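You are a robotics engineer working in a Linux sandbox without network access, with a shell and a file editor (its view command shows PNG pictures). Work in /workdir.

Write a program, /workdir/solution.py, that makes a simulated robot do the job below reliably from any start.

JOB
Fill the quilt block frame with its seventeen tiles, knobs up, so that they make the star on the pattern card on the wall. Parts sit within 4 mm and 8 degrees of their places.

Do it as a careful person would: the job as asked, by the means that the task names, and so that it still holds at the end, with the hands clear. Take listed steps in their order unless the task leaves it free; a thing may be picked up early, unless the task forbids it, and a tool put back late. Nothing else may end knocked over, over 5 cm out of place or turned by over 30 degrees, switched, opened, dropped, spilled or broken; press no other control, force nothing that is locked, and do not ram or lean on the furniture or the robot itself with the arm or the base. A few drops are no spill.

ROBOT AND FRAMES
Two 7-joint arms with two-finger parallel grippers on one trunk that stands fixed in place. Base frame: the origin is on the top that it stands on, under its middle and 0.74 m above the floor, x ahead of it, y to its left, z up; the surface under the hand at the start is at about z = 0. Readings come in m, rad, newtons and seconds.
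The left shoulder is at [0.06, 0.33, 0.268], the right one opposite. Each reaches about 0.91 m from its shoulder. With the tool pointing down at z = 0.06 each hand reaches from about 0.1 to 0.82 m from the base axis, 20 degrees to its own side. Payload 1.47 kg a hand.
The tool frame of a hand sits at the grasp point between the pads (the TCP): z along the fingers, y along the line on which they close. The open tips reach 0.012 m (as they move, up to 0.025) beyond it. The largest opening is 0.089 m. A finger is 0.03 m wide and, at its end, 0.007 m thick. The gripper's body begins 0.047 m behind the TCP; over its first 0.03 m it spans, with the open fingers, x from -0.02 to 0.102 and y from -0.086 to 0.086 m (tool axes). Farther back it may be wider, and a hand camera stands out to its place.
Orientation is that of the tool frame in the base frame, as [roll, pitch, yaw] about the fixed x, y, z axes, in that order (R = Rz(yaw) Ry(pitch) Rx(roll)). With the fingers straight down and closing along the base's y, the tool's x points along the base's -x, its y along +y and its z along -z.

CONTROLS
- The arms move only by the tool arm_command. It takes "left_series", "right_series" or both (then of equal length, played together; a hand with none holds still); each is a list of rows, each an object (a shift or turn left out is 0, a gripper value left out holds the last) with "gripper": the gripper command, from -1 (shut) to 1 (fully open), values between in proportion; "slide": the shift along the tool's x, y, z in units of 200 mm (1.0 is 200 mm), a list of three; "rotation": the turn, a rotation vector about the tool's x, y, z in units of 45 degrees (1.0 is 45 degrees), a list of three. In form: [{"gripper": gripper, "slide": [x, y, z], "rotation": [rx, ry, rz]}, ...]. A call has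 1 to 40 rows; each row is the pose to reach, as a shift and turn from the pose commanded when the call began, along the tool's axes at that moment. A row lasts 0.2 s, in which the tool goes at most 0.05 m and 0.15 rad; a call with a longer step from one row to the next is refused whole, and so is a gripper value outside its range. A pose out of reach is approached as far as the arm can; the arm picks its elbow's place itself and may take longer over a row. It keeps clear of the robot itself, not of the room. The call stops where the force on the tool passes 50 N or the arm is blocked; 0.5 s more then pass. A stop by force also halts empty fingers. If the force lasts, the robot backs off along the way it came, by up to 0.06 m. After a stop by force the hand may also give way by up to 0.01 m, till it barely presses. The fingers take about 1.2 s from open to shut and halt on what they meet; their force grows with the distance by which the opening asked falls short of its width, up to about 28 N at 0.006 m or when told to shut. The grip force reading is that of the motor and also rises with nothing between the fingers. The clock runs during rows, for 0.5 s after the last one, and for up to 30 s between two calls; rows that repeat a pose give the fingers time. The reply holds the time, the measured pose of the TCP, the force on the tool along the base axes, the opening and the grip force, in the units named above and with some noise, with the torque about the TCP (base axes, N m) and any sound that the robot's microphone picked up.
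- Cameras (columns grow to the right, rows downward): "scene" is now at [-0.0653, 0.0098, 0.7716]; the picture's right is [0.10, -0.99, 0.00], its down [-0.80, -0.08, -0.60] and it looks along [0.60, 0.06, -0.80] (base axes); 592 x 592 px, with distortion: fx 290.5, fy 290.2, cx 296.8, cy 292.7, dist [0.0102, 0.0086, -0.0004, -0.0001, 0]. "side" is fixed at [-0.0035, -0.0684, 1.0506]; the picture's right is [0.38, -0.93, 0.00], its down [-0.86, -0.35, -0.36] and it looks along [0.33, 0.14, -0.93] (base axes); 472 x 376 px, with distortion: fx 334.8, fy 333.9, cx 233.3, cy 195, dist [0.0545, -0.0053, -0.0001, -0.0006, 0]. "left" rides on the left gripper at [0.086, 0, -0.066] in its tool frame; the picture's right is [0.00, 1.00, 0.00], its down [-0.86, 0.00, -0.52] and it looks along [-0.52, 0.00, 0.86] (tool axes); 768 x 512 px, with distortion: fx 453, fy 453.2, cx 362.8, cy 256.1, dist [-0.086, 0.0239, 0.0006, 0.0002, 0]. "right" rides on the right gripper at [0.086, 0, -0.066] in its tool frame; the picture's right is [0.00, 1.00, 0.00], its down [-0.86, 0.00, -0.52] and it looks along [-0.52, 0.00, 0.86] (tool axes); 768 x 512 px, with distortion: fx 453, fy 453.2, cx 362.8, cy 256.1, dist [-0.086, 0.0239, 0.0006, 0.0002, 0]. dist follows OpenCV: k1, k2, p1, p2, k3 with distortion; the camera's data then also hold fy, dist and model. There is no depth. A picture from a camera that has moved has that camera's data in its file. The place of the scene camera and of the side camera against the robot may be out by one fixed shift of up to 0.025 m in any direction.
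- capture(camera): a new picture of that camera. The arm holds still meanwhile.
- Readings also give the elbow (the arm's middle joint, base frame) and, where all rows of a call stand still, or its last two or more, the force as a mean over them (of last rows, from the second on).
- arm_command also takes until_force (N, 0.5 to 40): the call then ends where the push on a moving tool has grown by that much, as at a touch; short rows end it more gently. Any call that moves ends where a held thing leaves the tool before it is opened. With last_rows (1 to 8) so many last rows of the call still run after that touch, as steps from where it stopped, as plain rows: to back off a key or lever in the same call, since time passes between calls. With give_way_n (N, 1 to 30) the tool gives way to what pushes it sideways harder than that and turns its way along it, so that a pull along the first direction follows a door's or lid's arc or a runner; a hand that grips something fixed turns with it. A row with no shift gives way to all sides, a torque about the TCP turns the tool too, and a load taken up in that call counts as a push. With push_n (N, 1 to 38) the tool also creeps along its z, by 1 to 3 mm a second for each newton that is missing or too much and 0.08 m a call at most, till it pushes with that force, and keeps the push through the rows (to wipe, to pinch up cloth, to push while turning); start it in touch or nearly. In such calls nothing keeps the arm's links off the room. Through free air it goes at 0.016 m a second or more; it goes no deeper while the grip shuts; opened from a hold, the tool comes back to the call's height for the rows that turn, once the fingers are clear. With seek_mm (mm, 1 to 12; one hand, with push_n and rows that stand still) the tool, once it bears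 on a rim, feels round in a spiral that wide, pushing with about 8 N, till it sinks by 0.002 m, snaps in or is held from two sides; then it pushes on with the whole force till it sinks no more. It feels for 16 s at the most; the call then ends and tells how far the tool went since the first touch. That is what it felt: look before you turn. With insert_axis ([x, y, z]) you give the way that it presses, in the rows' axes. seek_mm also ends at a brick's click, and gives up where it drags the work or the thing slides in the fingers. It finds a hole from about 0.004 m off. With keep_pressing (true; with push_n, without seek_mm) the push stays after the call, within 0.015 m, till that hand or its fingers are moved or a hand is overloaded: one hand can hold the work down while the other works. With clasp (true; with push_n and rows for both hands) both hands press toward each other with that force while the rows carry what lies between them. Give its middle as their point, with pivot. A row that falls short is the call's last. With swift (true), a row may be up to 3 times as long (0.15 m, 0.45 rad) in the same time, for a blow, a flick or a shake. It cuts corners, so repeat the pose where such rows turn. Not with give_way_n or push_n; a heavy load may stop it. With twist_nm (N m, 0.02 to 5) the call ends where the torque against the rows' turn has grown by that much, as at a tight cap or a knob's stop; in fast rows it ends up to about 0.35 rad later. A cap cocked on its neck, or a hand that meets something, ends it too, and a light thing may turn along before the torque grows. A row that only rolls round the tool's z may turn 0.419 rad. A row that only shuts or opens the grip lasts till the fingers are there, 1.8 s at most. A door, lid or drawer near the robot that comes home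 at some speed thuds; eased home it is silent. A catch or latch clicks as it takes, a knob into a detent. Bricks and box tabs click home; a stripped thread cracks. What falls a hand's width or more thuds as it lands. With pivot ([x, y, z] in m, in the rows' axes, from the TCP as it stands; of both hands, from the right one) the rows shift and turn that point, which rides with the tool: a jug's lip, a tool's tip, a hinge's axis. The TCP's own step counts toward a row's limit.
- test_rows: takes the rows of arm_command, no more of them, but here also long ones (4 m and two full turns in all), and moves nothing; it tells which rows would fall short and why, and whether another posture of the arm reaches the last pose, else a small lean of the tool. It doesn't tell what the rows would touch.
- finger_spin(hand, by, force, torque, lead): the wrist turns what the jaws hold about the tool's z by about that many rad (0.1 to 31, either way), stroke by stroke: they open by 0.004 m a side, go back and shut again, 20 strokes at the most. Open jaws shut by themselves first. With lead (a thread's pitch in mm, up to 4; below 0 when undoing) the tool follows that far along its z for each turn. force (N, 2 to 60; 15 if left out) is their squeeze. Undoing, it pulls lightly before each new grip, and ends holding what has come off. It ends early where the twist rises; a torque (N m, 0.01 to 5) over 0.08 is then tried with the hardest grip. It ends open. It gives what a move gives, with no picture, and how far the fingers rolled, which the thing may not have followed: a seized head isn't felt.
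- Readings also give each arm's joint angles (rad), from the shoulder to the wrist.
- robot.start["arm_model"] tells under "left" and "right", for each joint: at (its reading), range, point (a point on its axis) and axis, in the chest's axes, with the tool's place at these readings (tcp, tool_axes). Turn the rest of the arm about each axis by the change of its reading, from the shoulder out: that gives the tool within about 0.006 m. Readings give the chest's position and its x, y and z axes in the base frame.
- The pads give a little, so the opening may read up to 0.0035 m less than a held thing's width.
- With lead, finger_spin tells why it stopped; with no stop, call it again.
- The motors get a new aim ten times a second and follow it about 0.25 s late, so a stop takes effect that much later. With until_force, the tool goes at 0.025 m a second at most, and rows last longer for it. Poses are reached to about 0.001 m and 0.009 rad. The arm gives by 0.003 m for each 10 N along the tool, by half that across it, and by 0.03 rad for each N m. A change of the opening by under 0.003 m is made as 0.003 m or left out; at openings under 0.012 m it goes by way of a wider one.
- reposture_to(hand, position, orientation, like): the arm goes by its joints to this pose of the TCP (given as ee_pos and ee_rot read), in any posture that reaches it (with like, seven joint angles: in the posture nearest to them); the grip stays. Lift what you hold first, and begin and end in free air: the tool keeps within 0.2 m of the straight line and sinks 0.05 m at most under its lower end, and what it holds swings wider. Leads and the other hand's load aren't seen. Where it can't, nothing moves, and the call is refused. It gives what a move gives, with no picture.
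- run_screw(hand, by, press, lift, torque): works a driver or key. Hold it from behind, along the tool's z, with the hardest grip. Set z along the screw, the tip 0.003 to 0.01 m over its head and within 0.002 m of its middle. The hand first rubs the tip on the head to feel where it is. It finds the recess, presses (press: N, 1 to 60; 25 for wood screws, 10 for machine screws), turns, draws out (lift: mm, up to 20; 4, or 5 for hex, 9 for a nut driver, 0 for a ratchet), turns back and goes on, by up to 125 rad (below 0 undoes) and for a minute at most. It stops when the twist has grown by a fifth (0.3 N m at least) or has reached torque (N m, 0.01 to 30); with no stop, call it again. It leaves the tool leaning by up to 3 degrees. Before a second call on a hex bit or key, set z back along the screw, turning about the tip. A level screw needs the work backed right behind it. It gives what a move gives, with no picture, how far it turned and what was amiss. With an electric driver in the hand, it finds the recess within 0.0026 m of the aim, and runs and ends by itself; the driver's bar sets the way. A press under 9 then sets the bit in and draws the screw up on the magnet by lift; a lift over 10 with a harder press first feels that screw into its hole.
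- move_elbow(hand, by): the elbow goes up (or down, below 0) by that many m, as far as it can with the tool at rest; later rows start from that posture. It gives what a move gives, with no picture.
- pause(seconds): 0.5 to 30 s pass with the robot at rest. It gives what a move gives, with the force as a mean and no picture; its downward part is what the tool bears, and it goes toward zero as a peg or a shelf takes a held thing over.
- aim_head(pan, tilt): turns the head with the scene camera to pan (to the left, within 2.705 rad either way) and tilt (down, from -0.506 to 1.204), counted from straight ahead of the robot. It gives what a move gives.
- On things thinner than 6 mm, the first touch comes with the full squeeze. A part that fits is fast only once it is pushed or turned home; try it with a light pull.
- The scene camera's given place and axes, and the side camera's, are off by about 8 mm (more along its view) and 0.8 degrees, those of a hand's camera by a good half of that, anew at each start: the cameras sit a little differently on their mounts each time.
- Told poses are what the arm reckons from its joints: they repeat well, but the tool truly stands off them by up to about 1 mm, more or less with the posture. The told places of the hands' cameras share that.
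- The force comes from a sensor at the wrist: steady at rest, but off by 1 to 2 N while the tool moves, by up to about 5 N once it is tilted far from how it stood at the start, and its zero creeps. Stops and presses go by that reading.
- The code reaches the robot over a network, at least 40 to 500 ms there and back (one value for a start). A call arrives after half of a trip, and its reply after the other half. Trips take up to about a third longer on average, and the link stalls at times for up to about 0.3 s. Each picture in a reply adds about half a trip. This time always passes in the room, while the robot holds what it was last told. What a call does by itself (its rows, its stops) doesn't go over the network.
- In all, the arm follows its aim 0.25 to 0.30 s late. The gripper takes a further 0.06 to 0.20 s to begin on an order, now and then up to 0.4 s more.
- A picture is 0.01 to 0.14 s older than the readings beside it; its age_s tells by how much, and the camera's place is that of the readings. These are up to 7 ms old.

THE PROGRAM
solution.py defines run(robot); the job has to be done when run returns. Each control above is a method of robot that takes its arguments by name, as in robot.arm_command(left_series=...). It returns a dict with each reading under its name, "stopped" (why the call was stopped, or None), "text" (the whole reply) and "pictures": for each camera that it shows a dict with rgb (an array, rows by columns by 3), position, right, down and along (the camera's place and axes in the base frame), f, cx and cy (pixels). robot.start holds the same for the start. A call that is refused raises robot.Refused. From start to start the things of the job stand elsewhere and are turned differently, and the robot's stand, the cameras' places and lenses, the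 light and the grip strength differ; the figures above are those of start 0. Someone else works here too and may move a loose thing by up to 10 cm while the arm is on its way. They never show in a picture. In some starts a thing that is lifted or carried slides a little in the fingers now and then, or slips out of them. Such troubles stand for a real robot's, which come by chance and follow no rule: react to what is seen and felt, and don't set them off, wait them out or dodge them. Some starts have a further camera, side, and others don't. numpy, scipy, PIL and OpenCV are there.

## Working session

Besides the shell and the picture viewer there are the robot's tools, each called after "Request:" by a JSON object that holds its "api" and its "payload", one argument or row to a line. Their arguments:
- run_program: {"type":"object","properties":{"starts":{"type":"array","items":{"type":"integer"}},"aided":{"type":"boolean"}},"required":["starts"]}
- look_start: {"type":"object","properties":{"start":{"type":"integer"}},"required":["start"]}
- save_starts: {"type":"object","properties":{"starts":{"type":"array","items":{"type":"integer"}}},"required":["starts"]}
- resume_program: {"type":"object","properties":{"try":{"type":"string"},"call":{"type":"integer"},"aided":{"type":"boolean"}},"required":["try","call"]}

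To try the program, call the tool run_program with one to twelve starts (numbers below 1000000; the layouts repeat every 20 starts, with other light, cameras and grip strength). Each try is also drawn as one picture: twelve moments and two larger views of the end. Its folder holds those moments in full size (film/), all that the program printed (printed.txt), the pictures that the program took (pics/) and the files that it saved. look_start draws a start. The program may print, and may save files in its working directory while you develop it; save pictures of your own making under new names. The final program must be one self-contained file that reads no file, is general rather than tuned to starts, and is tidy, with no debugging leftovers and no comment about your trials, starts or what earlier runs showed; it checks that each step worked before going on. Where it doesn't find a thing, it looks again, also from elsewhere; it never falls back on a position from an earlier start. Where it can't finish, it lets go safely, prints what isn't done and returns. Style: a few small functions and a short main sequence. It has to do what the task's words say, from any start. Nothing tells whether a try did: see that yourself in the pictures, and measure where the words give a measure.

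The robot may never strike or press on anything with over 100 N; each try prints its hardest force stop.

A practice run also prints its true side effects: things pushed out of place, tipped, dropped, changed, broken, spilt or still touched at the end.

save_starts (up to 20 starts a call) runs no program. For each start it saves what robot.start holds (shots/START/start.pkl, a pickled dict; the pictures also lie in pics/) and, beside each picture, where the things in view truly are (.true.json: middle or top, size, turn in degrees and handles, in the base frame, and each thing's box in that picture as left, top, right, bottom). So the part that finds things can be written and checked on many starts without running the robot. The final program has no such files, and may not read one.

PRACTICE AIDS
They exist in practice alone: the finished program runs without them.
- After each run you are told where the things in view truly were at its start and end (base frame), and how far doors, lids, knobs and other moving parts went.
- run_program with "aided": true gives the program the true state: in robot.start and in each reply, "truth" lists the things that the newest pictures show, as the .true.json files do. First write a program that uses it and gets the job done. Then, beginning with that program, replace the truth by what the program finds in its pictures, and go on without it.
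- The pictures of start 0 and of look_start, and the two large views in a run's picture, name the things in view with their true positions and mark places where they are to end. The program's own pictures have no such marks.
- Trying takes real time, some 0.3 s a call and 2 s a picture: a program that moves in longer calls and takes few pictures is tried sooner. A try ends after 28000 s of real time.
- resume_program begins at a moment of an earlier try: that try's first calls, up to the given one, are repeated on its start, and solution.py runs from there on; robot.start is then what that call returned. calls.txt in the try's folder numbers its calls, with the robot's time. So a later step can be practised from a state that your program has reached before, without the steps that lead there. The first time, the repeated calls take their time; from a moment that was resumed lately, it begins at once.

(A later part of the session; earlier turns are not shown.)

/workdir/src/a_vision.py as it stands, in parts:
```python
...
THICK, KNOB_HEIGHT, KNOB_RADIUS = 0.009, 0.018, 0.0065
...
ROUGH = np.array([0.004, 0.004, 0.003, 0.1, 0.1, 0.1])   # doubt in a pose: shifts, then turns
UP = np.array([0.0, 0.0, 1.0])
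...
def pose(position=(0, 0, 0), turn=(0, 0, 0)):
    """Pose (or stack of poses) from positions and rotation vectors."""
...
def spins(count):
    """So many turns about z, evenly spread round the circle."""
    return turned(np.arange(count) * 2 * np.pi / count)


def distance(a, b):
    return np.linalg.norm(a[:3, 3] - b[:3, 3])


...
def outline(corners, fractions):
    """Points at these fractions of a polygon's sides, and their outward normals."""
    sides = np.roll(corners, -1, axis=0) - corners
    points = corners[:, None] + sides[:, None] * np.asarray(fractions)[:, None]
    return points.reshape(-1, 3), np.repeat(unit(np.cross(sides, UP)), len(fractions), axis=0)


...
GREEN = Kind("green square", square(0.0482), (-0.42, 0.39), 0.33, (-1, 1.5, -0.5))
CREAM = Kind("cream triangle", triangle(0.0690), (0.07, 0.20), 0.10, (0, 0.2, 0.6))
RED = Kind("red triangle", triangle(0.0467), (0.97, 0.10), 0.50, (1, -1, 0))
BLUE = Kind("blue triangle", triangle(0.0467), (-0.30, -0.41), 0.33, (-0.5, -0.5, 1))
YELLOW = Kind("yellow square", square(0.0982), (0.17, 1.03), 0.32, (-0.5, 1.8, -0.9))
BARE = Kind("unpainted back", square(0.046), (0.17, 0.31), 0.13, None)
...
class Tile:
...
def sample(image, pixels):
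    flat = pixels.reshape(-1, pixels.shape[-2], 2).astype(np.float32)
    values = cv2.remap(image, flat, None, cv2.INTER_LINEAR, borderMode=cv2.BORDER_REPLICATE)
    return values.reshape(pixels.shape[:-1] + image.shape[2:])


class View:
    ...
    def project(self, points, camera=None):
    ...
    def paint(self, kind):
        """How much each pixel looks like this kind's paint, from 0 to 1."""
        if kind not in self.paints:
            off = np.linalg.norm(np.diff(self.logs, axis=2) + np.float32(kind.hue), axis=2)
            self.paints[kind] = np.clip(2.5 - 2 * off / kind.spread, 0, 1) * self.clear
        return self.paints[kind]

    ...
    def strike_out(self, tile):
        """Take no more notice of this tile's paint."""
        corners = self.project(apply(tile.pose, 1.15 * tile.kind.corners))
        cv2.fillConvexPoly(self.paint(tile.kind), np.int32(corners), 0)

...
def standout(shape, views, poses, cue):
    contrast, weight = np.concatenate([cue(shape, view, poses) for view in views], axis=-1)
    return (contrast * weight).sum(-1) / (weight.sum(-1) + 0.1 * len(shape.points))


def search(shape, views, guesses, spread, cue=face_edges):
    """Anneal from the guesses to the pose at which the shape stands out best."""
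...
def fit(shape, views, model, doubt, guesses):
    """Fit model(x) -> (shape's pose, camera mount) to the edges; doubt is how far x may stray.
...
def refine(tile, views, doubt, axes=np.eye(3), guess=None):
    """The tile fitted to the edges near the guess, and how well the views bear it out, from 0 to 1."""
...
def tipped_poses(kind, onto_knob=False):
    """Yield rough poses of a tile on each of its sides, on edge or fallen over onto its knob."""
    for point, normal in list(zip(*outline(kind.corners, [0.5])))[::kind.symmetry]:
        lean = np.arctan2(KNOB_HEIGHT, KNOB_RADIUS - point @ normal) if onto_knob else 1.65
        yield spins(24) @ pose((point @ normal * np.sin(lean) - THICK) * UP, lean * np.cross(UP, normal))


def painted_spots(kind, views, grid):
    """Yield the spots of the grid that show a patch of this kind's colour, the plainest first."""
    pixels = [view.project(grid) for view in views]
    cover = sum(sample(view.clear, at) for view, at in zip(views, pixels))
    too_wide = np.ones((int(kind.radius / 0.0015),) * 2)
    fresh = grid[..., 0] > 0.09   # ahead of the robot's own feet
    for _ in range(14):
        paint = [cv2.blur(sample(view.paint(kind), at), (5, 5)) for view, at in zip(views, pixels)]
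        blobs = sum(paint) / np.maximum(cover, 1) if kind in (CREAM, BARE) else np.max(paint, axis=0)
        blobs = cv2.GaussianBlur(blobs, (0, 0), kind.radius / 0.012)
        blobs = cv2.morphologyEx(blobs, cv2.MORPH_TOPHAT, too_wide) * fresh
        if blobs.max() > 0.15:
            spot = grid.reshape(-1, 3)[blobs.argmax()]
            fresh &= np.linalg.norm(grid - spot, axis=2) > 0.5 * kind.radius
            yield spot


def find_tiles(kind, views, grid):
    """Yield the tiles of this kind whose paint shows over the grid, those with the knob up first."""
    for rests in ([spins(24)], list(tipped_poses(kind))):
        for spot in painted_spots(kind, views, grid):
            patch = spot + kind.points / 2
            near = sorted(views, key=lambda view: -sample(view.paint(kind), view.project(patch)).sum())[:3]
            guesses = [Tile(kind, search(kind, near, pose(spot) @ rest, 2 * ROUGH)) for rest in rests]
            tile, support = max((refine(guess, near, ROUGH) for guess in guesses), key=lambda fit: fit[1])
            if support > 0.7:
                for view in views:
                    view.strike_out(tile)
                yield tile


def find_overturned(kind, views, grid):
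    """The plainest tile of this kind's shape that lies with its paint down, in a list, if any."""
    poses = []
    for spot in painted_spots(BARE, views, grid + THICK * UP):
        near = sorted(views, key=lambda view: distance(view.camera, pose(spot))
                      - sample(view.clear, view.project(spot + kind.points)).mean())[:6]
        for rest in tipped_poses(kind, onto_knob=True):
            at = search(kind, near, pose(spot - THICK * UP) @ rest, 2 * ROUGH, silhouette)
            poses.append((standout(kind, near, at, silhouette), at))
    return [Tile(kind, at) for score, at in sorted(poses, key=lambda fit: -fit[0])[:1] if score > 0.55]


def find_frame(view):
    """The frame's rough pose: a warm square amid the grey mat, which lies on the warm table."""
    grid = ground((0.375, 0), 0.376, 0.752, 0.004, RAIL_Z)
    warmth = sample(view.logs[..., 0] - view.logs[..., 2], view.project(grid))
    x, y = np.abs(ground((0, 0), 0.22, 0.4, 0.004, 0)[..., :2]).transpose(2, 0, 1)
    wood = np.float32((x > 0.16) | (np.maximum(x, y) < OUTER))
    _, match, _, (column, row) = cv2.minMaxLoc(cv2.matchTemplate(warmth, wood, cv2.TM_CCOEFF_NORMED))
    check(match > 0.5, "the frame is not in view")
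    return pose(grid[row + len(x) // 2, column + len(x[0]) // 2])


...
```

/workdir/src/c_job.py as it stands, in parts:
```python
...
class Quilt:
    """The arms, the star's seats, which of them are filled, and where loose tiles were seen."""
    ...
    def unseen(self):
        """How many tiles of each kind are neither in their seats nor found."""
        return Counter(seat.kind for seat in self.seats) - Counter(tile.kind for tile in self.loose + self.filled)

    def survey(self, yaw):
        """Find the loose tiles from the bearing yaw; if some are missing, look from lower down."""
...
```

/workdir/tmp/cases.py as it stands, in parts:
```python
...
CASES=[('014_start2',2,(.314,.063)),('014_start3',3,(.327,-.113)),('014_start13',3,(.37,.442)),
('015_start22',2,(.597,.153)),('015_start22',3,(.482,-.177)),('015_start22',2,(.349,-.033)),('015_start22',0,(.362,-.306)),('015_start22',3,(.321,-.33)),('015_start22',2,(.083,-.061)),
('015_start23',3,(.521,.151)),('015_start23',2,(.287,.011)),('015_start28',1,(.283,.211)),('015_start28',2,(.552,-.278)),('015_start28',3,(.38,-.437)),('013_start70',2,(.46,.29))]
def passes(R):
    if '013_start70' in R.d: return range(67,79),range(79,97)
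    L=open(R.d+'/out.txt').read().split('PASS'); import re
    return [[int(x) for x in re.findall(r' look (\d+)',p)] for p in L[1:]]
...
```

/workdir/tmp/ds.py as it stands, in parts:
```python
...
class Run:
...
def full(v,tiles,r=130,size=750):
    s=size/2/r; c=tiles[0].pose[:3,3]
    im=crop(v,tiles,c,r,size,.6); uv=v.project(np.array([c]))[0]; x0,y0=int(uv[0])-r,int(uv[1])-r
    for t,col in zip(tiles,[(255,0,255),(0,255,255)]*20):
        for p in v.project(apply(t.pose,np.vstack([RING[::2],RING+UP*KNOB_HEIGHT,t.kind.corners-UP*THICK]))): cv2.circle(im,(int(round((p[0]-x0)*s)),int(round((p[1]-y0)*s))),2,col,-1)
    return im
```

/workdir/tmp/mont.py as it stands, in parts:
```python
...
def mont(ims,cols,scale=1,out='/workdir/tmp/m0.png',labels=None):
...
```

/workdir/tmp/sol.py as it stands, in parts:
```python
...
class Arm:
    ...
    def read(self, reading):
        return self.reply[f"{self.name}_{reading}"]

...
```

```bash
cd /workdir && cat src/y_stage.py src/z_dev.py; cd tmp; for f in y4.py cases.py u6.py ds.py sum.sh; do echo "--- $f"; cat $f; done; ls ../runs | tail -30
```

```text
# ---- staging of overturned tiles (practice only)
def run(robot):
    q = Quilt(robot); q.prepare(0); q.survey(0)
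    rng = np.random.default_rng(int(robot.start["pictures"]["scene"]["rgb"].sum()))
    for seat in [q.seats[i] for i in (0, 1, 5)]:
        with suppress(Setback):
            q.fill(min((t for t in q.loose if t.kind is seat.kind), key=lambda t: distance(t.pose, q.arms[0].frame)), seat)
        q.free_hands()
    spots = {1: [(0.0, 0.03), (0.08, 0.33), (-0.06, 0.2), (0.19, 0.12), (-0.05, 0.4), (0.1, 0.19)],
             -1: [(-0.02, -0.06), (0.08, -0.18), (-0.06, -0.3), (0.2, -0.25), (0.08, -0.38), (0.05, -0.28), (-0.07, -0.17)]}
    for tile in sorted(q.loose, key=lambda t: distance(t.pose, q.arms[0].frame)):
        arm = max(q.arms, key=lambda arm: arm.side * (tile.pose - arm.frame)[1, 3])
        if tile.kind is YELLOW or not spots[arm.side]: continue
        try:
            q.use(arm)
            grips = pose(KNOB_HEIGHT * UP) @ spins(24) @ DOWN @ pose(turn=(0, -0.38, 0)) @ pose((0.0133 - FINGER_TIP) * UP)
            goal = arm.easiest(tile.pose @ grips, arm.effort(hover(tile.pose @ grips))); grip = np.linalg.inv(tile.pose) @ goal
            arm.travel(hover(goal)); tile = find_again(arm, tile); goal = tile.pose @ grip
            arm.move(goal @ pose(-0.025 * UP)); arm.feel(goal); arm.grip(SHUT); check(arm.holds_knob(), "missed")
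            arm.move(shifted(arm.aim, 0.08 * UP))
            spot = arm.frame[:2, 3] + spots[arm.side].pop(0) + rng.normal(size=2) * 0.015
            tools = np.concatenate([pose((*spot, 0.125)) @ spins(24) @ DOWN @ pose(turn=(0, p, 0)) for p in (1.1, 1.25, 1.4, 1.55)])
            arm.travel(arm.easiest(tools, -20 * tilt(tools)))
            arm.feel(shifted(arm.aim, -0.01 * UP)); arm.grip(OPEN); arm.move(shifted(arm.aim, 0.08 * UP))
        except (Setback, robot.Refused) as e:
            print(e); q.free_hands()
    q.inspect()
    for rows, height in (((0.18, -0.08), 0.25), ((0.25, 0.08, -0.1), 0.14)):
        Setback("PASS")
        [view for arm in q.arms for view in q.use(arm).scan(rows, height, 2.4)]
    for arm in q.arms: arm.park()


# ---- development log
import pickle as _pk, time as _tm, traceback as _tb
_run = run
KINDS = (GREEN, CREAM, RED, BLUE, YELLOW)
def run(robot):
    np.set_printoptions(precision=4, suppress=True, linewidth=200)
    out = open("out.txt", "w"); LOG = []; t0 = _tm.time(); G = globals(); N = [0]
    def say(*a): print("%4.0f" % (_tm.time() - t0), *a, file=out, flush=True)
    def ps(p): return "(%.1f %.1f %.1f y%.1f t%.1f)" % (*(p[:3, 3] * 1000), np.degrees(np.arctan2(p[1, 0], p[0, 0])), np.degrees(tilt(p)))
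    def wrap(o, n, after):
        f = o[n] if isinstance(o, dict) else getattr(o, n)
        def g(*a, **k):
            r = f(*a, **k); after(r, *a, **k); return r
        o.__setitem__(n, g) if isinstance(o, dict) else setattr(o, n, g)
    def st(s, what): say("   ", what, s.name[0], ps(s.tool()), s.read("joint angles"), "F", s.read("wrist_force"), "w", s.read("grip_width"), "clk", s.reply["clock"], (s.reply["stopped"] or "")[:110], s.reply.get("sound") or "")
    wrap(Arm, "command", lambda r, s, path, *a, **k: st(s, "cmd%d" % len(path)))
    _arr = Arm.arrive
    def arrive(s, g):
        if _tb.extract_stack()[-2].name == "travel": st(s, "post")
        _arr(s, g)
    Arm.arrive = arrive
    def looked(v, s):
        v.n = len(LOG); p = dict(v.picture); p["rgb"] = None
        LOG.append(dict(h=s.name, pic=p, tool=s.tool(), w=s.read("grip_width"), mount=s.mount, cast=s.cast, frame=s.frame, fits=[], sum=int(v.picture["rgb"].sum()))); say("    look", v.n)
    wrap(Arm, "look", looked)
    def refined(r, tile, views, *a):
        LOG[views[-1].n]["fits"].append((KINDS.index(tile.kind), tile.pose, r[0].pose, r[1], [v.n for v in views], a))
        if not a or a[0][4] > 0.01: say("      refine", tile.kind.name[:5], len(views), ps(tile.pose), "->", ps(r[0].pose), "%.2f" % r[1])
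        else: print(" [%s %.1f %.1f y%.1f s%.2f]" % (tile.kind.name[0], *((r[0].pose - tile.pose)[:2, 3] * 1000), np.degrees(turn_between(tile.pose, r[0].pose)[2]), r[1]), end="", file=out)
    wrap(G, "refine", refined)
    wrap(G, "calibrate", lambda r, *a: say("CAL", ps(r[0]), ps(r[1]), r[2]))
    wrap(G, "choose_grip", lambda r, arm, tile, seat: say("\nPICK", arm.name, tile.kind.name, ps(tile.pose), "seat", ps(seat.pose), "grip", ps(r[0]), ps(r[1])))
    wrap(G, "measure_grip", lambda r, arm, kind, grip: say("  HELD", ps(np.linalg.inv(grip)), "->", ps(np.linalg.inv(r))))
    wrap(Quilt, "survey", lambda r, q, *a, **k: say("SURVEY", len(q.loose), "+", len(q.filled), *[t.kind.name[0] + ps(t.pose) for t in q.loose]))
    wrap(Quilt, "inspect", lambda r, q: say("\nINSPECT", "".join(s.kind.name[0] if s in q.filled else "-" for s in q.seats)))
    wrap(G, "pick_by_faces", lambda r, arm, tile: say("FACES", arm.name, tile.kind.name, ps(tile.pose), "grip", ps(r)))
    wrap(G, "find_overturned", lambda r, k, *a: say("OVERTURNED", k.name, *[ps(t.pose) for t in r]))
    G["ROUNDS"] = 14
    wrap(Setback, "__init__", lambda r, s, *a: say("\nskip" if any(f.name == "scan" for f in _tb.extract_stack()) and "reach" in a[0] else "\nSETBACK", *a))
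    try:
        _run(robot)
    except BaseException:
        say(_tb.format_exc()); raise
    finally:
        _pk.dump(LOG, open("log.pkl", "wb")); say("END")
--- y4.py
from cases import *
import sol, multiprocessing as mp; cv2.setNumThreads(1)
def one(r):
    R=Run(r); P=passes(R); q=Quilt(None); t=time.time()
    class A:
        frame=R.L[P[0][0]]['frame']; it=iter(P)
        def scan(s,*a): return [R.view(n) for n in next(s.it)]
    q.arms=[A()]
    def places(x,y,yaw): return list(spins(4)@pose((x,y,.0013),yaw*UP))
    q.seats=[Tile(k,a) for k,p in((GREEN,(.075,.075,0)),(CREAM,(.25/3,0,0)),(BLUE,(.2/3,.1/3,-np.pi/4)),(RED,(.2/3,-.1/3,np.pi/4))) for a in places(*p)]+[Tile(YELLOW,pose())]
    q.filled=q.seats[:13] if '013' in r else [q.seats[i] for i in (0,1,5)]
    q.survey(0); ims=[]; V=[R.view(n) for p in P for n in p]
    for T in q.loose:
        if T.is_tipped():
            c=T.pose[:3,3]; N=sorted(V,key=lambda v:-sample(v.clear,v.project(c+T.kind.points)).mean()+np.linalg.norm(v.camera[:3,3]-c))
            ims+=[full(v,[T],int(.05*453/np.linalg.norm(v.camera[:3,3]-c)),230) for v in N[:2]]
    print(r,len(q.loose)+len(q.filled),{k.name:n for k,n in q.unseen().items()},[T.kind.name[0]+ps(T.pose) for T in q.loose if T.is_tipped()],int(time.time()-t),flush=True)
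    return ims
if __name__=='__main__':
    with mp.Pool(2) as p: mont(sum(p.map(one,sorted({c[0] for c in CASES}),1),[]),8,1)
--- cases.py
from ds import *
CASES=[('014_start2',2,(.314,.063)),('014_start3',3,(.327,-.113)),('014_start13',3,(.37,.442)),
('015_start22',2,(.597,.153)),('015_start22',3,(.482,-.177)),('015_start22',2,(.349,-.033)),('015_start22',0,(.362,-.306)),('015_start22',3,(.321,-.33)),('015_start22',2,(.083,-.061)),
('015_start23',3,(.521,.151)),('015_start23',2,(.287,.011)),('015_start28',1,(.283,.211)),('015_start28',2,(.552,-.278)),('015_start28',3,(.38,-.437)),('013_start70',2,(.46,.29))]
def passes(R):
    if '013_start70' in R.d: return range(67,79),range(79,97)
    L=open(R.d+'/out.txt').read().split('PASS'); import re
    return [[int(x) for x in re.findall(r' look (\d+)',p)] for p in L[1:]]
if __name__=='__main__':
    ims=[]
    for i,(r,k,c) in enumerate(CASES):
        R=Run(r); c=np.array([*c,.025]); V=[R.view(n) for n in passes(R)[0]]
        V=sorted([v for v in V if sample(cv2.erode(v.clear,np.ones((61,61))),v.project(c[None]))[0]>.9],key=lambda v:np.linalg.norm(v.camera[:3,3]-c))
        for v in (V*2)[:2]:
            im=crop(v,[],c,int(.06*453/np.linalg.norm(v.camera[:3,3]-c)),290); cv2.putText(im,f'{i} n{len(V)}',(5,20),0,.7,(255,255,0),2); ims.append(im)
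    mont(ims,6,1)
--- u6.py
# replay the first survey of runs, compare with the truth at the start
from ds import *
import sol
def truth(start):
    T=[]
    for f in glob.glob(f'/workdir/shots/{start%20}/pics/*.true.json'):
        for t in json.load(open(f))['things']:
            if 'tile' in t['name'] and not any(np.allclose(t['centre'],u['centre']) for u in T): T.append(t)
    return T
ks=[int(c) for c in sys.argv[1]]
for name in sys.argv[2:] or ['007_start0','008_start1','008_start2','008_start3','008_start8','008_start13']:
    R=Run(name); n=12; V=[R.view(i) for i in range(n,n+12)]
    old=[(f[0],f[2]) for i in range(n,n+12) for f in R.L[i]['fits'] if f[3]>.7]
    sup=[]; _r=refine
    def rf(*a):
        r=_r(*a); sup.append(round(float(r[1]),2)); return r
    sol.refine=rf
    grid=ground(R.L[n]['frame'][:2,3],.33,.55,.003,.0185)
    for ki in ks:
        k=KINDS[ki]; t=time.time(); sup.clear(); F=list(itertools.islice(find_tiles(k,V,grid),1 if k is YELLOW else 4))
        print(name,k.name[:5],len(F),sup,[round(min([distance(f.pose,p)*1000 for kk,p in old if kk==ki],default=99),1) for f in F],round(time.time()-t,1))
--- ds.py
import sys,pickle,time,glob,json; sys.path[:0]=['/workdir/tmp']
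from sol import *
from mont import mont
KINDS = (GREEN, CREAM, RED, BLUE, YELLOW)
np.set_printoptions(precision=2,suppress=True,linewidth=170)
def ps(p): return "(%.1f %.1f %.1f y%.1f t%.1f)" % (*(p[:3, 3] * 1000), np.degrees(np.arctan2(p[1, 0], p[0, 0])), np.degrees(tilt(p)))
class Run:
    def __init__(s,name):
        s.d=sorted(glob.glob(f'/workdir/runs/{name}'))[-1]; s.L=pickle.load(open(s.d+'/log.pkl','rb'))
        s.f=sorted((f for f in glob.glob(s.d+'/pics/*.png') if f.endswith(('left.png','right.png')) and '/000_' not in f),key=lambda f:int(f.split('/')[-1].split('_')[0]))
        if len(s.f)!=len(s.L): print('count',len(s.f),len(s.L))
    def view(s,n):
        l=s.L[n]; p=dict(l['pic']); p['rgb']=(cv2.imread(s.f[n]) if p['rgb'] is None else cv2.imdecode(p['rgb'],1))[...,::-1].copy(); assert int(p['rgb'].sum())==l['sum']
        v=View(p,l['mount'],l['cast']); v.hide_fingers(l['tool'],l['w']); v.n=n; v.tool=l['tool']; return v
def crop(v,tiles,c,r=120,size=500,gamma=.7):
    s=size/2/r
    uv=v.project(np.array([c]))[0]; x0,y0=int(uv[0])-r,int(uv[1])-r
    M=np.float32([[s,0,-x0*s],[0,s,-y0*s]])
    im=cv2.warpAffine(np.uint8(255*(v.picture['rgb']/255.)**gamma),M,(size,size),flags=cv2.INTER_CUBIC)
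    for t,col in zip(tiles,[(255,0,255),(0,255,255)]*20):
        for p in v.project(apply(t.pose,t.kind.points))[v.sees(t.pose,t.kind.points)]: cv2.circle(im,(int(round((p[0]-x0)*s)),int(round((p[1]-y0)*s))),1,col,-1)
    return im
def showfit(R,n,i=-1,r=120,size=500):
    k,a,b,s,ns,_=R.L[n]['fits'][i]; return crop(R.view(n),[Tile(KINDS[k],b),Tile(KINDS[k],a)],b[:3,3],r,size)
_a=np.linspace(0,6.28,20); RING=np.c_[np.cos(_a),np.sin(_a),0*_a]*KNOB_RADIUS
def full(v,tiles,r=130,size=750):
    s=size/2/r; c=tiles[0].pose[:3,3]
    im=crop(v,tiles,c,r,size,.6); uv=v.project(np.array([c]))[0]; x0,y0=int(uv[0])-r,int(uv[1])-r
    for t,col in zip(tiles,[(255,0,255),(0,255,255)]*20):
        for p in v.project(apply(t.pose,np.vstack([RING[::2],RING+UP*KNOB_HEIGHT,t.kind.corners-UP*THICK]))): cv2.circle(im,(int(round((p[0]-x0)*s)),int(round((p[1]-y0)*s))),2,col,-1)
    return im
--- sum.sh
for d in /workdir/runs/$1_start*; do echo "== $(basename $d) $(grep -c PICK $d/out.txt) picks, $(grep END $d/out.txt) $(grep CAL $d/out.txt | awk '{printf "%s %s %s %.2f | ",$3,$4,$6,$13}')"; grep -E "SETBACK|SURVEY|INSPECT|Error" $d/out.txt | sed -E 's/^ *[0-9]+ SURVEY ([0-9]+ \+ [0-9]+).*/[\1]/; s/SETBACK //; s/INSPECT //' | cut -c1-90 | tr '\n' ';'; echo; done
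009_start37
010_start34
011_start34
012_start41
012_start51
012_start53
012_start54
012_start56
012_start57
012_start58
012_start59
013_start60
013_start62
013_start63
013_start64
013_start65
013_start66
013_start67
013_start68
013_start69
013_start70
013_start72
013_start75
014_start13
014_start2
014_start3
014_start8
015_start22
015_start23
015_start28
```

```bash
cd /workdir && diff src_013/a_vision.py src/a_vision.py; diff src_013/b_arm.py src/b_arm.py; diff src_013/c_job.py src/c_job.py
```

```text
64a65,68
> def turned(angles, axis=UP):
>     return pose(turn=np.outer(angles, axis))
> 
> 
67c71
<     return pose(turn=np.outer(np.arange(count) * 2 * np.pi / count, UP))
---
>     return turned(np.arange(count) * 2 * np.pi / count)
126c130
< KINDS = (GREEN, CREAM, RED, BLUE, YELLOW)
---
> BARE = Kind("unpainted back", square(0.046), (0.17, 0.31), 0.13, None)
137a142,144
>     def is_tipped(self):
>         return self.pose[2, 2] < 0.3
> 
214,215c221,222
< def search(shape, views, guesses, spread, rounds=7):
<     """Anneal from the guesses to the pose at which the shape's outline stands out best."""
---
> def face_edges(shape, view, poses):
>     """For each pose and point of the top face's outline: how plain the edge is, and its weight."""
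216a224,257
>     inside, outside = (view.project(apply(poses, points + s)) for s in (-step, step))
>     fall = sample(view.relief(shape), inside) - sample(view.relief(shape), outside)
>     contrast = np.clip(fall / 0.25, -0.3, 1)
>     if shape is not Rails:
>         contrast = (contrast + 0.3) * (sample(view.paint(shape), inside) + 0.3)
>     return contrast, view.sees(poses, points)
> 
> 
> def silhouette(kind, view, poses):
>     """The same for the silhouette of a tile that shows its unpainted back and sides."""
>     points, normals = kind.points[1::3], kind.normals[1::3]
>     rays = unit(apply(np.linalg.inv(poses), [view.camera[:3, 3]]) - points)
>     at_back = (rays * normals).sum(-1, keepdims=True) * rays[..., 2:] > 0
>     rim = points - THICK * UP * at_back
> 
>     def change(step):
>         here, there = (sample(view.logs, view.project(apply(poses, rim + s))) for s in (step, -step))
>         return np.linalg.norm(here - there, axis=-1)
> 
>     across = change(0.001 * (normals + np.where(at_back, -UP, UP)))
>     along = change(0.0014 * np.cross(UP, normals))
>     body = view.project(apply(poses, 0.85 * points - 0.7 * THICK * UP))
>     bare = np.maximum(sample(view.paint(BARE), body), (rays[..., 2] > 0) & ~at_back[..., 0])
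>     contrast = (across - along) / (across + along + 0.05) * (0.3 + 0.7 * bare)
>     return contrast, sample(view.clear, body) * np.abs(rays[..., 2])
> 
> 
> def standout(shape, views, poses, cue):
>     contrast, weight = np.concatenate([cue(shape, view, poses) for view in views], axis=-1)
>     return (contrast * weight).sum(-1) / (weight.sum(-1) + 0.1 * len(shape.points))
> 
> 
> def search(shape, views, guesses, spread, cue=face_edges):
>     """Anneal from the guesses to the pose at which the shape stands out best."""
218c259
<     for shrink in 0.6 ** np.arange(rounds):
---
>     for shrink in 0.6 ** np.arange(7):
222,231c263
<         total, seen = 0, 0.3 * len(points)
<         for view in views:
<             inside, outside = (view.project(apply(poses, points + s)) for s in (-step, step))
<             fall = sample(view.relief(shape), inside) - sample(view.relief(shape), outside)
<             contrast = np.clip(fall / 0.25, -0.3, 1)
<             if shape is not Rails:
<                 contrast = (contrast + 0.3) * (sample(view.paint(shape), inside) + 0.3)
<             visible = view.sees(poses, points)
<             total, seen = total + (contrast * visible).sum(1), seen + visible.sum(1)
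<         guesses, count = poses[np.argsort(-total / seen)[:30]], 450
---
>         guesses, count = poses[np.argsort(-standout(shape, views, poses, cue))[:30]], 450
300,304c332,336
< def resting_poses(kind, tipped):
<     """Rough poses in which a tile rests: knob up and, if tipped, also on each of its sides."""
<     on_sides = [pose((point @ normal - THICK) * UP, 1.65 * np.cross(UP, normal))
<                 for point, normal in zip(*outline(kind.corners, [0.5]))]
<     return [spins(24) @ rest for rest in [pose()] + tipped * on_sides[::kind.symmetry]]
---
> def tipped_poses(kind, onto_knob=False):
>     """Yield rough poses of a tile on each of its sides, on edge or fallen over onto its knob."""
>     for point, normal in list(zip(*outline(kind.corners, [0.5])))[::kind.symmetry]:
>         lean = np.arctan2(KNOB_HEIGHT, KNOB_RADIUS - point @ normal) if onto_knob else 1.65
>         yield spins(24) @ pose((point @ normal * np.sin(lean) - THICK) * UP, lean * np.cross(UP, normal))
308c340
<     """Yield the spots of the grid that show this kind's paint, the plainest first."""
---
>     """Yield the spots of the grid that show a patch of this kind's colour, the plainest first."""
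310a343
>     too_wide = np.ones((int(kind.radius / 0.0015),) * 2)
314,315c347,349
<         blobs = np.max(paint, axis=0) if kind is not CREAM else sum(paint) / np.maximum(cover, 1)
<         blobs = cv2.GaussianBlur(blobs, (0, 0), kind.radius / 0.012) * fresh
---
>         blobs = sum(paint) / np.maximum(cover, 1) if kind in (CREAM, BARE) else np.max(paint, axis=0)
>         blobs = cv2.GaussianBlur(blobs, (0, 0), kind.radius / 0.012)
>         blobs = cv2.morphologyEx(blobs, cv2.MORPH_TOPHAT, too_wide) * fresh
323,324c357,358
<     """Yield the tiles of this kind that the views show over the grid, those with the knob up first."""
<     for tipped in (False, True):
---
>     """Yield the tiles of this kind whose paint shows over the grid, those with the knob up first."""
>     for rests in ([spins(24)], list(tipped_poses(kind))):
326,329c360,363
<             near = sorted(views, key=lambda view: -sample(view.paint(kind), view.project(spot + kind.points / 2)).sum())[:3]
<             fits = [refine(Tile(kind, search(kind, near, pose(spot) @ rests, 2 * ROUGH)), near, ROUGH)
<                     for rests in resting_poses(kind, tipped)]
<             tile, support = max(fits, key=lambda found: found[1])
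---
>             patch = spot + kind.points / 2
>             near = sorted(views, key=lambda view: -sample(view.paint(kind), view.project(patch)).sum())[:3]
>             guesses = [Tile(kind, search(kind, near, pose(spot) @ rest, 2 * ROUGH)) for rest in rests]
>             tile, support = max((refine(guess, near, ROUGH) for guess in guesses), key=lambda fit: fit[1])
333a368,379
> 
> 
> def find_overturned(kind, views, grid):
>     """The plainest tile of this kind's shape that lies with its paint down, in a list, if any."""
>     poses = []
>     for spot in painted_spots(BARE, views, grid + THICK * UP):
>         near = sorted(views, key=lambda view: distance(view.camera, pose(spot))
>                       - sample(view.clear, view.project(spot + kind.points)).mean())[:6]
>         for rest in tipped_poses(kind, onto_knob=True):
>             at = search(kind, near, pose(spot - THICK * UP) @ rest, 2 * ROUGH, silhouette)
>             poses.append((standout(kind, near, at, silhouette), at))
>     return [Tile(kind, at) for score, at in sorted(poses, key=lambda fit: -fit[0])[:1] if score > 0.55]
35,36c35,36
<     def holds_knob(self):
<         return abs(self.read("grip_width") - 2 * KNOB_RADIUS) < 0.006
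---
>     def holds_tile(self):
>         return THICK - 0.004 < self.read("grip_width") < 2 * KNOB_RADIUS + 0.006
31,32c31,32
<     pitched = pose(turn=np.outer(pitch, (0, 1, 0))) @ pose(np.outer(depth - FINGER_TIP, UP))
<     closing, holding = on_knob @ pose(turn=np.outer(roll, (1, 0, 0))) @ pitched, on_knob @ pitched
---
>     pitched = turned(pitch, (0, 1, 0)) @ pose(np.outer(depth - FINGER_TIP, UP))
>     closing, holding = on_knob @ turned(roll, (1, 0, 0)) @ pitched, on_knob @ pitched
56a57,67
> def lift(arm, tile, closing, holding):
>     """From above, close in on the tile with the given grip and raise it."""
>     goal = tile.pose @ closing
>     arm.move(goal @ pose(-0.025 * UP))
>     arm.feel(goal)
>     check(distance(arm.aim, goal) < 0.008, f"the fingers met something over a {tile.kind.name}")
>     arm.grip(SHUT)
>     check(arm.holds_tile(), f"the fingers missed a {tile.kind.name}")
>     arm.move(lifted(arm.aim, tile.kind, holding), 0.01)
> 
> 
64,73c75,90
<             break
<     check(tile.offset(expected.pose) < 0.005, f"a {tile.kind.name} is seen in a new place each time")
<     goal = tile.pose @ closing
<     arm.move(goal @ pose(-0.025 * UP))
<     arm.feel(goal)
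<     check(distance(arm.aim, goal) < 0.008, f"the fingers met something over a {tile.kind.name}")
<     arm.grip(SHUT)
<     check(arm.holds_knob(), f"the fingers missed the knob of a {tile.kind.name}")
<     arm.move(lifted(arm.aim, tile.kind, holding), 0.01)
<     return holding
---
>             lift(arm, tile, closing, holding)
>             return holding
>     raise Setback(f"a {tile.kind.name} is seen in a new place each time")
> 
> 
> def pick_by_faces(arm, tile):
>     """Lift a tipped tile by the part that stands up beyond its knob; returns the grip."""
>     x, y, _ = tile.kind.points[np.linalg.norm(tile.kind.points, axis=1) > 0.019].T
>     bearing, side, roll = (part.ravel() for part in np.meshgrid(np.arctan2(y, x), (-1, 1), (-0.25, 0, 0.25)))
>     grips = (turned(bearing) @ pose((0.011, 0, -THICK / 2), (0, -np.pi / 2, 0)) @ turned(side * np.pi / 2)
>              @ turned(roll, (1, 0, 0)) @ pose(-FINGER_TIP * UP))
>     goal = arm.easiest(tile.pose @ grips, arm.effort(hover(tile.pose @ grips)) + 6 * np.abs(roll))
>     grip = np.linalg.inv(tile.pose) @ goal
>     arm.travel(hover(goal))
>     lift(arm, tile, grip, grip)
>     return grip
78c95
<     check(arm.holds_knob(), f"a {kind.name} slipped out of the fingers")
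---
>     check(arm.holds_tile(), f"a {kind.name} slipped out of the fingers")
117a135
>         hemmed_in = True
124c142
<     eased = pose(turn=np.outer(np.linspace(0, 1, 16), upright)) @ grip
---
>     eased = turned(np.linspace(0, 1, 16), upright) @ grip
181a200,203
>     def unseen(self):
>         """How many tiles of each kind are neither in their seats nor found."""
>         return Counter(seat.kind for seat in self.seats) - Counter(tile.kind for tile in self.loose + self.filled)
> 
183c205
<         """Find the loose tiles from the bearing yaw; lower views follow if some are missing."""
---
>         """Find the loose tiles from the bearing yaw; if some are missing, look from lower down."""
185c207
<         self.loose = []
---
>         self.loose, all_views = [], []
187,190c209,210
<             known = self.loose + self.seated()
<             missing = Counter(seat.kind for seat in self.seats) - Counter(tile.kind for tile in known)
<             views = [view for arm in self.arms if missing for view in self.use(arm).scan(rows, height, yaw)]
<             for view, tile in itertools.product(views, known):
---
>             views = [view for arm in self.arms if self.unseen() for view in self.use(arm).scan(rows, height, yaw)]
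>             for view, tile in itertools.product(views, self.loose + self.seated()):
192c212
<             for kind, count in missing.items():
---
>             for kind, count in self.unseen().items():
193a214,216
>             all_views += views
>         for kind in self.unseen():
>             self.loose += find_overturned(kind, all_views, grid)
199c222
<         """A tile and its seat: first what lies astray in the frame, then seat by seat."""
---
>         """A tile and its seat: first what is tipped or lies astray in the frame, then seat by seat."""
201,202c224,225
<         moves = [(tile, seat) for seat in self.to_do() for tile in self.loose if tile.kind is seat.kind]
<         astray = [move for move in moves if np.abs(move[0].pose - middle)[:2, 3].max() < OUTER + 0.02]
---
>         astray = [(tile, seat) for seat in self.to_do() for tile in self.loose if tile.kind is seat.kind
>                   and (tile.is_tipped() or np.abs(tile.pose - middle)[:2, 3].max() < OUTER + 0.02)]
207,208c230,231
<             tile = min((tile for tile in self.loose if tile.kind is seat.kind),
<                        key=lambda tile: distance(tile.pose, middle), default=None)
---
>             tile = min((tile for tile in self.loose if tile.kind is seat.kind), default=None,
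>                        key=lambda tile: distance(tile.pose, middle) - 10 * tile.pose[2, 3])
230c253
<         grip = pick(arm, tile, seat)
---
>         grip = pick_by_faces(arm, tile) if tile.is_tipped() else pick(arm, tile, seat)
234c257
<             if arm.holds_knob():
---
>             if arm.holds_tile():
245c268
<             if arm.holds_knob():
---
>             if arm.holds_tile():
```

```bash
cd /workdir && cp -r src src_016pre && python3 - <<'EOF'
import re
p='src/a_vision.py'; s=open(p).read()
a=s.index('def tipped_poses'); b=s.index('def painted_spots')
s=s[:a]+'''def tipped_poses(kind):
    """Yield rough poses of a tile on each of its sides: on edge, and fallen over onto its knob."""
    for point, normal in list(zip(*outline(kind.corners, [0.5])))[::kind.symmetry]:
        for lean in (np.pi / 2, np.arctan2(KNOB_HEIGHT, KNOB_RADIUS - point @ normal)):
            yield spins(24) @ pose((point @ normal * np.sin(lean) - 2 * THICK) * UP, lean * np.cross(UP, normal))


'''+s[b:]
a=s.index('def find_tiles'); b=s.index('def find_frame')
s=s[:a]+'''def find_tiles(kind, views, grid):
    """Yield the tiles of this kind that lie on the grid with their knobs up."""
    for spot in painted_spots(kind, views, grid):
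        patch = spot + kind.points / 2
        near = sorted(views, key=lambda view: -sample(view.paint(kind), view.project(patch)).sum())[:3]
        tile, support = refine(Tile(kind, search(kind, near, pose(spot) @ spins(24), 2 * ROUGH)), near, ROUGH)
        if support > 0.7:
            for view in views:
                view.strike_out(tile)
            yield tile


def find_tipped(kind, views, grid):
    """The plainest tile of this kind's shape that has tipped over, in a list, if there is any."""
    fits = []
    for spot in itertools.chain(*(painted_spots(colour, views, grid + THICK * UP) for colour in (kind, BARE))):
        near = sorted(views, key=lambda view: distance(view.camera, pose(spot))
                      - sample(view.clear, view.project(spot + kind.points)).mean())[:6]
        for rest in tipped_poses(kind):
            at = search(kind, near, pose(spot) @ rest, 2 * ROUGH, silhouette)
            fits.append((standout(kind, near, at, silhouette), at))
    globals()["FITS"] = fits
    return [Tile(kind, at) for score, at in sorted(fits, key=lambda fit: -fit[0])[:1] if score > 0.55]


'''+s[b:]
open(p,'w').write(s)
for p in ('src/c_job.py','src/z_dev.py'):
    s=open(p).read().replace('find_overturned','find_tipped'); open(p,'w').write(s)
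s=open('src/y_stage.py').read().replace('holds_knob','holds_tile'); open('src/y_stage.py','w').write(s)
EOF
sh build.sh; cd tmp; cat > y5.py <<'EOF'
from cases import *
import sol, multiprocessing as mp; cv2.setNumThreads(1)
def pt(p): return "(%.0f %.0f %.0f T%.0f)" % (*(p[:3, 3] * 1000), np.degrees(np.arccos(p[2,2])))
def one(r):
    R=Run(r); staged=r in {c[0] for c in CASES}; P=passes(R) if staged else [range(12,24),[]]; q=Quilt(None); t=time.time(); out=[]
    class A:
        frame=R.L[P[0][0]]['frame']; it=iter(P)
        def scan(s,*a): return [R.view(n) for n in next(s.it)]
    q.arms=[A()]
    def places(x,y,yaw): return list(spins(4)@pose((x,y,.0013),yaw*UP))
    q.seats=[Tile(k,a) for k,p in((GREEN,(.075,.075,0)),(CREAM,(.25/3,0,0)),(BLUE,(.2/3,.1/3,-np.pi/4)),(RED,(.2/3,-.1/3,np.pi/4))) for a in places(*p)]+[Tile(YELLOW,pose())]
    q.filled=q.seats[:13] if '013_' in r else [q.seats[i] for i in (0,1,5)] if staged else []
    def ft(k,*a):
        x=find_tipped(k,*a); F=sorted(sol.FITS,key=lambda f:-f[0]); K=[]
        for s,at in F:
            if all(distance(at,b)>.03 for _,b in K): K.append((s,at))
        out.append('    %s n%d '%(k.name[:4],len(F))+' '.join('%.2f%s'%(s,pt(a)) for s,a in K[:7])); return x
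    sol.find_tipped=ft
    q.survey(0); ims=[]; V=[R.view(n) for p in P for n in p]
    for T in q.loose:
        if T.pose[2,2]<.8:
            c=T.pose[:3,3]; N=sorted(V,key=lambda v:-sample(v.clear,v.project(c+T.kind.points)).mean()+np.linalg.norm(v.camera[:3,3]-c))
            ims+=[full(v,[T],int(.05*453/np.linalg.norm(v.camera[:3,3]-c)),230) for v in N[:2]]
    print(r,len(q.loose)+len(q.filled),{k.name:n for k,n in q.unseen().items()},[T.kind.name[0]+pt(T.pose) for T in q.loose if T.pose[2,2]<.8],int(time.time()-t),'TRUE',[c[1:] for c in CASES if c[0]==r],'\n'+'\n'.join(out),flush=True)
    return ims
if __name__=='__main__':
    with mp.Pool(2) as p: mont(sum(p.map(one,sys.argv[1:] or sorted({c[0] for c in CASES})+['008_start13','009_start33','012_start53'],1),[]),8,1)
EOF
export OMP_NUM_THREADS=1 OPENBLAS_NUM_THREADS=1; timeout 570 python3 y5.py
```

```text
013_start70 17 {} ['r(464 303 33 T120)'] 17 TRUE [(2, (0.46, 0.29))] 
    red  n84 0.72(464 303 33 T120) 0.46(199 -340 20 T93) 0.45(426 -414 22 T107) 0.39(107 -398 11 T162) 0.39(116 -316 22 T67) 0.37(183 -318 35 T86) 0.37(122 -350 29 T79)
014_start13 17 {} ['b(378 432 24 T120)', 'r(378 432 25 T122)'] 32 TRUE [(3, (0.37, 0.442))] 
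    blue n84 0.62(378 432 24 T120) 0.56(535 262 12 T87) 0.45(107 -398 15 T110) 0.43(105 402 16 T118) 0.41(205 481 41 T128) 0.37(314 347 24 T79) 0.33(183 -464 32 T129)
    red  n84 0.63(378 432 25 T122) 0.57(526 262 12 T88) 0.44(108 -397 16 T108) 0.43(209 480 29 T123) 0.43(101 396 6 T107) 0.41(94 -418 39 T132) 0.40(104 408 33 T104)
014_start3 17 {} [] 3 TRUE [(3, (0.327, -0.113))] 

014_start2 17 {} ['r(304 70 34 T122)'] 24 TRUE [(2, (0.314, 0.063))] 
    red  n120 0.61(304 70 34 T122) 0.44(183 491 33 T77) 0.39(306 106 24 T76) 0.39(125 -388 25 T141) 0.38(317 404 24 T72) 0.36(124 -358 13 T95) 0.35(209 -431 13 T134)
015_start23 17 {} ['r(285 11 30 T107)'] 23 TRUE [(3, (0.521, 0.151)), (2, (0.287, 0.011))] 
    red  n108 0.72(285 11 30 T107) 0.45(106 -396 11 T110) 0.43(101 395 4 T102) 0.40(193 -383 10 T98) 0.40(178 356 13 T82) 0.40(269 434 27 T65) 0.38(366 396 20 T58)
015_start22 15 {'blue triangle': 1, 'red triangle': 1} ['b(321 -318 23 T122)', 'r(321 -318 23 T120)'] 38 TRUE [(2, (0.597, 0.153)), (3, (0.482, -0.177)), (2, (0.349, -0.033)), (0, (0.362, -0.306)), (3, (0.321, -0.33)), (2, (0.083, -0.061))] 
    blue n90 0.76(321 -318 23 T122) 0.66(480 -176 21 T107) 0.42(371 409 30 T69) 0.40(186 489 31 T115) 0.39(120 -383 19 T136) 0.37(210 528 23 T113) 0.35(352 -326 15 T90)
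    red  n114 0.76(321 -318 23 T120) 0.65(480 -176 21 T107) 0.58(596 154 12 T105) 0.42(183 480 16 T81) 0.40(372 408 27 T74) 0.39(120 -383 23 T124) 0.37(207 532 8 T110)
015_start28 17 {} ['c(274 196 26 T135)'] 31 TRUE [(1, (0.283, 0.211)), (2, (0.552, -0.278)), (3, (0.38, -0.437))] 
    crea n168 0.82(274 196 26 T135) 0.45(96 -406 3 T128) 0.42(111 411 16 T119) 0.41(102 -420 38 T118) 0.41(151 344 5 T137) 0.40(122 343 32 T75) 0.39(102 385 34 T90)multiprocessing.pool.RemoteTraceback: 
"""
Traceback (most recent call last):
  File "/workdir/tmp/y5.py", line 19, in one
    q.survey(0); ims=[]; V=[R.view(n) for p in P for n in p]
    ~~~~~~~~^^^
  File "/workdir/tmp/sol.py", line 820, in survey
    self.loose += itertools.islice(find_tiles(kind, views, grid), count)
  File "/workdir/tmp/sol.py", line 358, in find_tiles
    for spot in painted_spots(kind, views, grid):
                ~~~~~~~~~~~~~^^^^^^^^^^^^^^^^^^^
  File "/workdir/tmp/sol.py", line 347, in painted_spots
    blobs = sum(paint) / np.maximum(cover, 1) if kind in (CREAM, BARE) else np.max(paint, axis=0)
                                                                            ~~~~~~^^^^^^^^^^^^^^^
ValueError: zero-size array to reduction operation maximum which has no identity
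"""

The above exception was the direct cause of the following exception:

Traceback (most recent call last):
  File "/workdir/tmp/y5.py", line 27, in <module>
    with mp.Pool(2) as p: mont(sum(p.map(one,sys.argv[1:] or sorted({c[0] for c in CASES})+['008_start13','009_start33','012_start53'],1),[]),8,1)
                                   ~~~~~^^^^^^^^^^^^^^^^^^^^^^^^^^^^^^^^^^^^^^^^^^^^^^^^^^^^^^^^^^^^^^^^^^^^^^^^^^^^^^^^^^^^^^^^^^^^^^^^^
ValueError: zero-size array to reduction operation maximum which has no identity
```

```bash
cd /workdir/tmp; export OMP_NUM_THREADS=1 OPENBLAS_NUM_THREADS=1; python3 cases.py; cat mont.py
```

```text
import sys,pickle,cv2,numpy as np
def mont(ims,cols,scale=1,out='/workdir/tmp/m0.png',labels=None):
    H=max(i.shape[0] for i in ims); W=max(i.shape[1] for i in ims)
    o=[]
    for k,i in enumerate(ims):
        a=np.zeros((H,W,3),np.uint8); a[:i.shape[0],:i.shape[1]]=i if i.ndim==3 else i[...,None]
        if scale!=1: a=cv2.resize(a,None,fx=scale,fy=scale,interpolation=cv2.INTER_AREA if scale<1 else cv2.INTER_CUBIC)
        if labels: cv2.putText(a,str(labels[k]),(3,14),0,0.5,(255,255,0))
        o.append(a)
    while len(o)%cols: o.append(o[0]*0)
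    cv2.imwrite(out,np.vstack([np.hstack(o[i:i+cols]) for i in range(0,len(o),cols)])[:,:,::-1])
```

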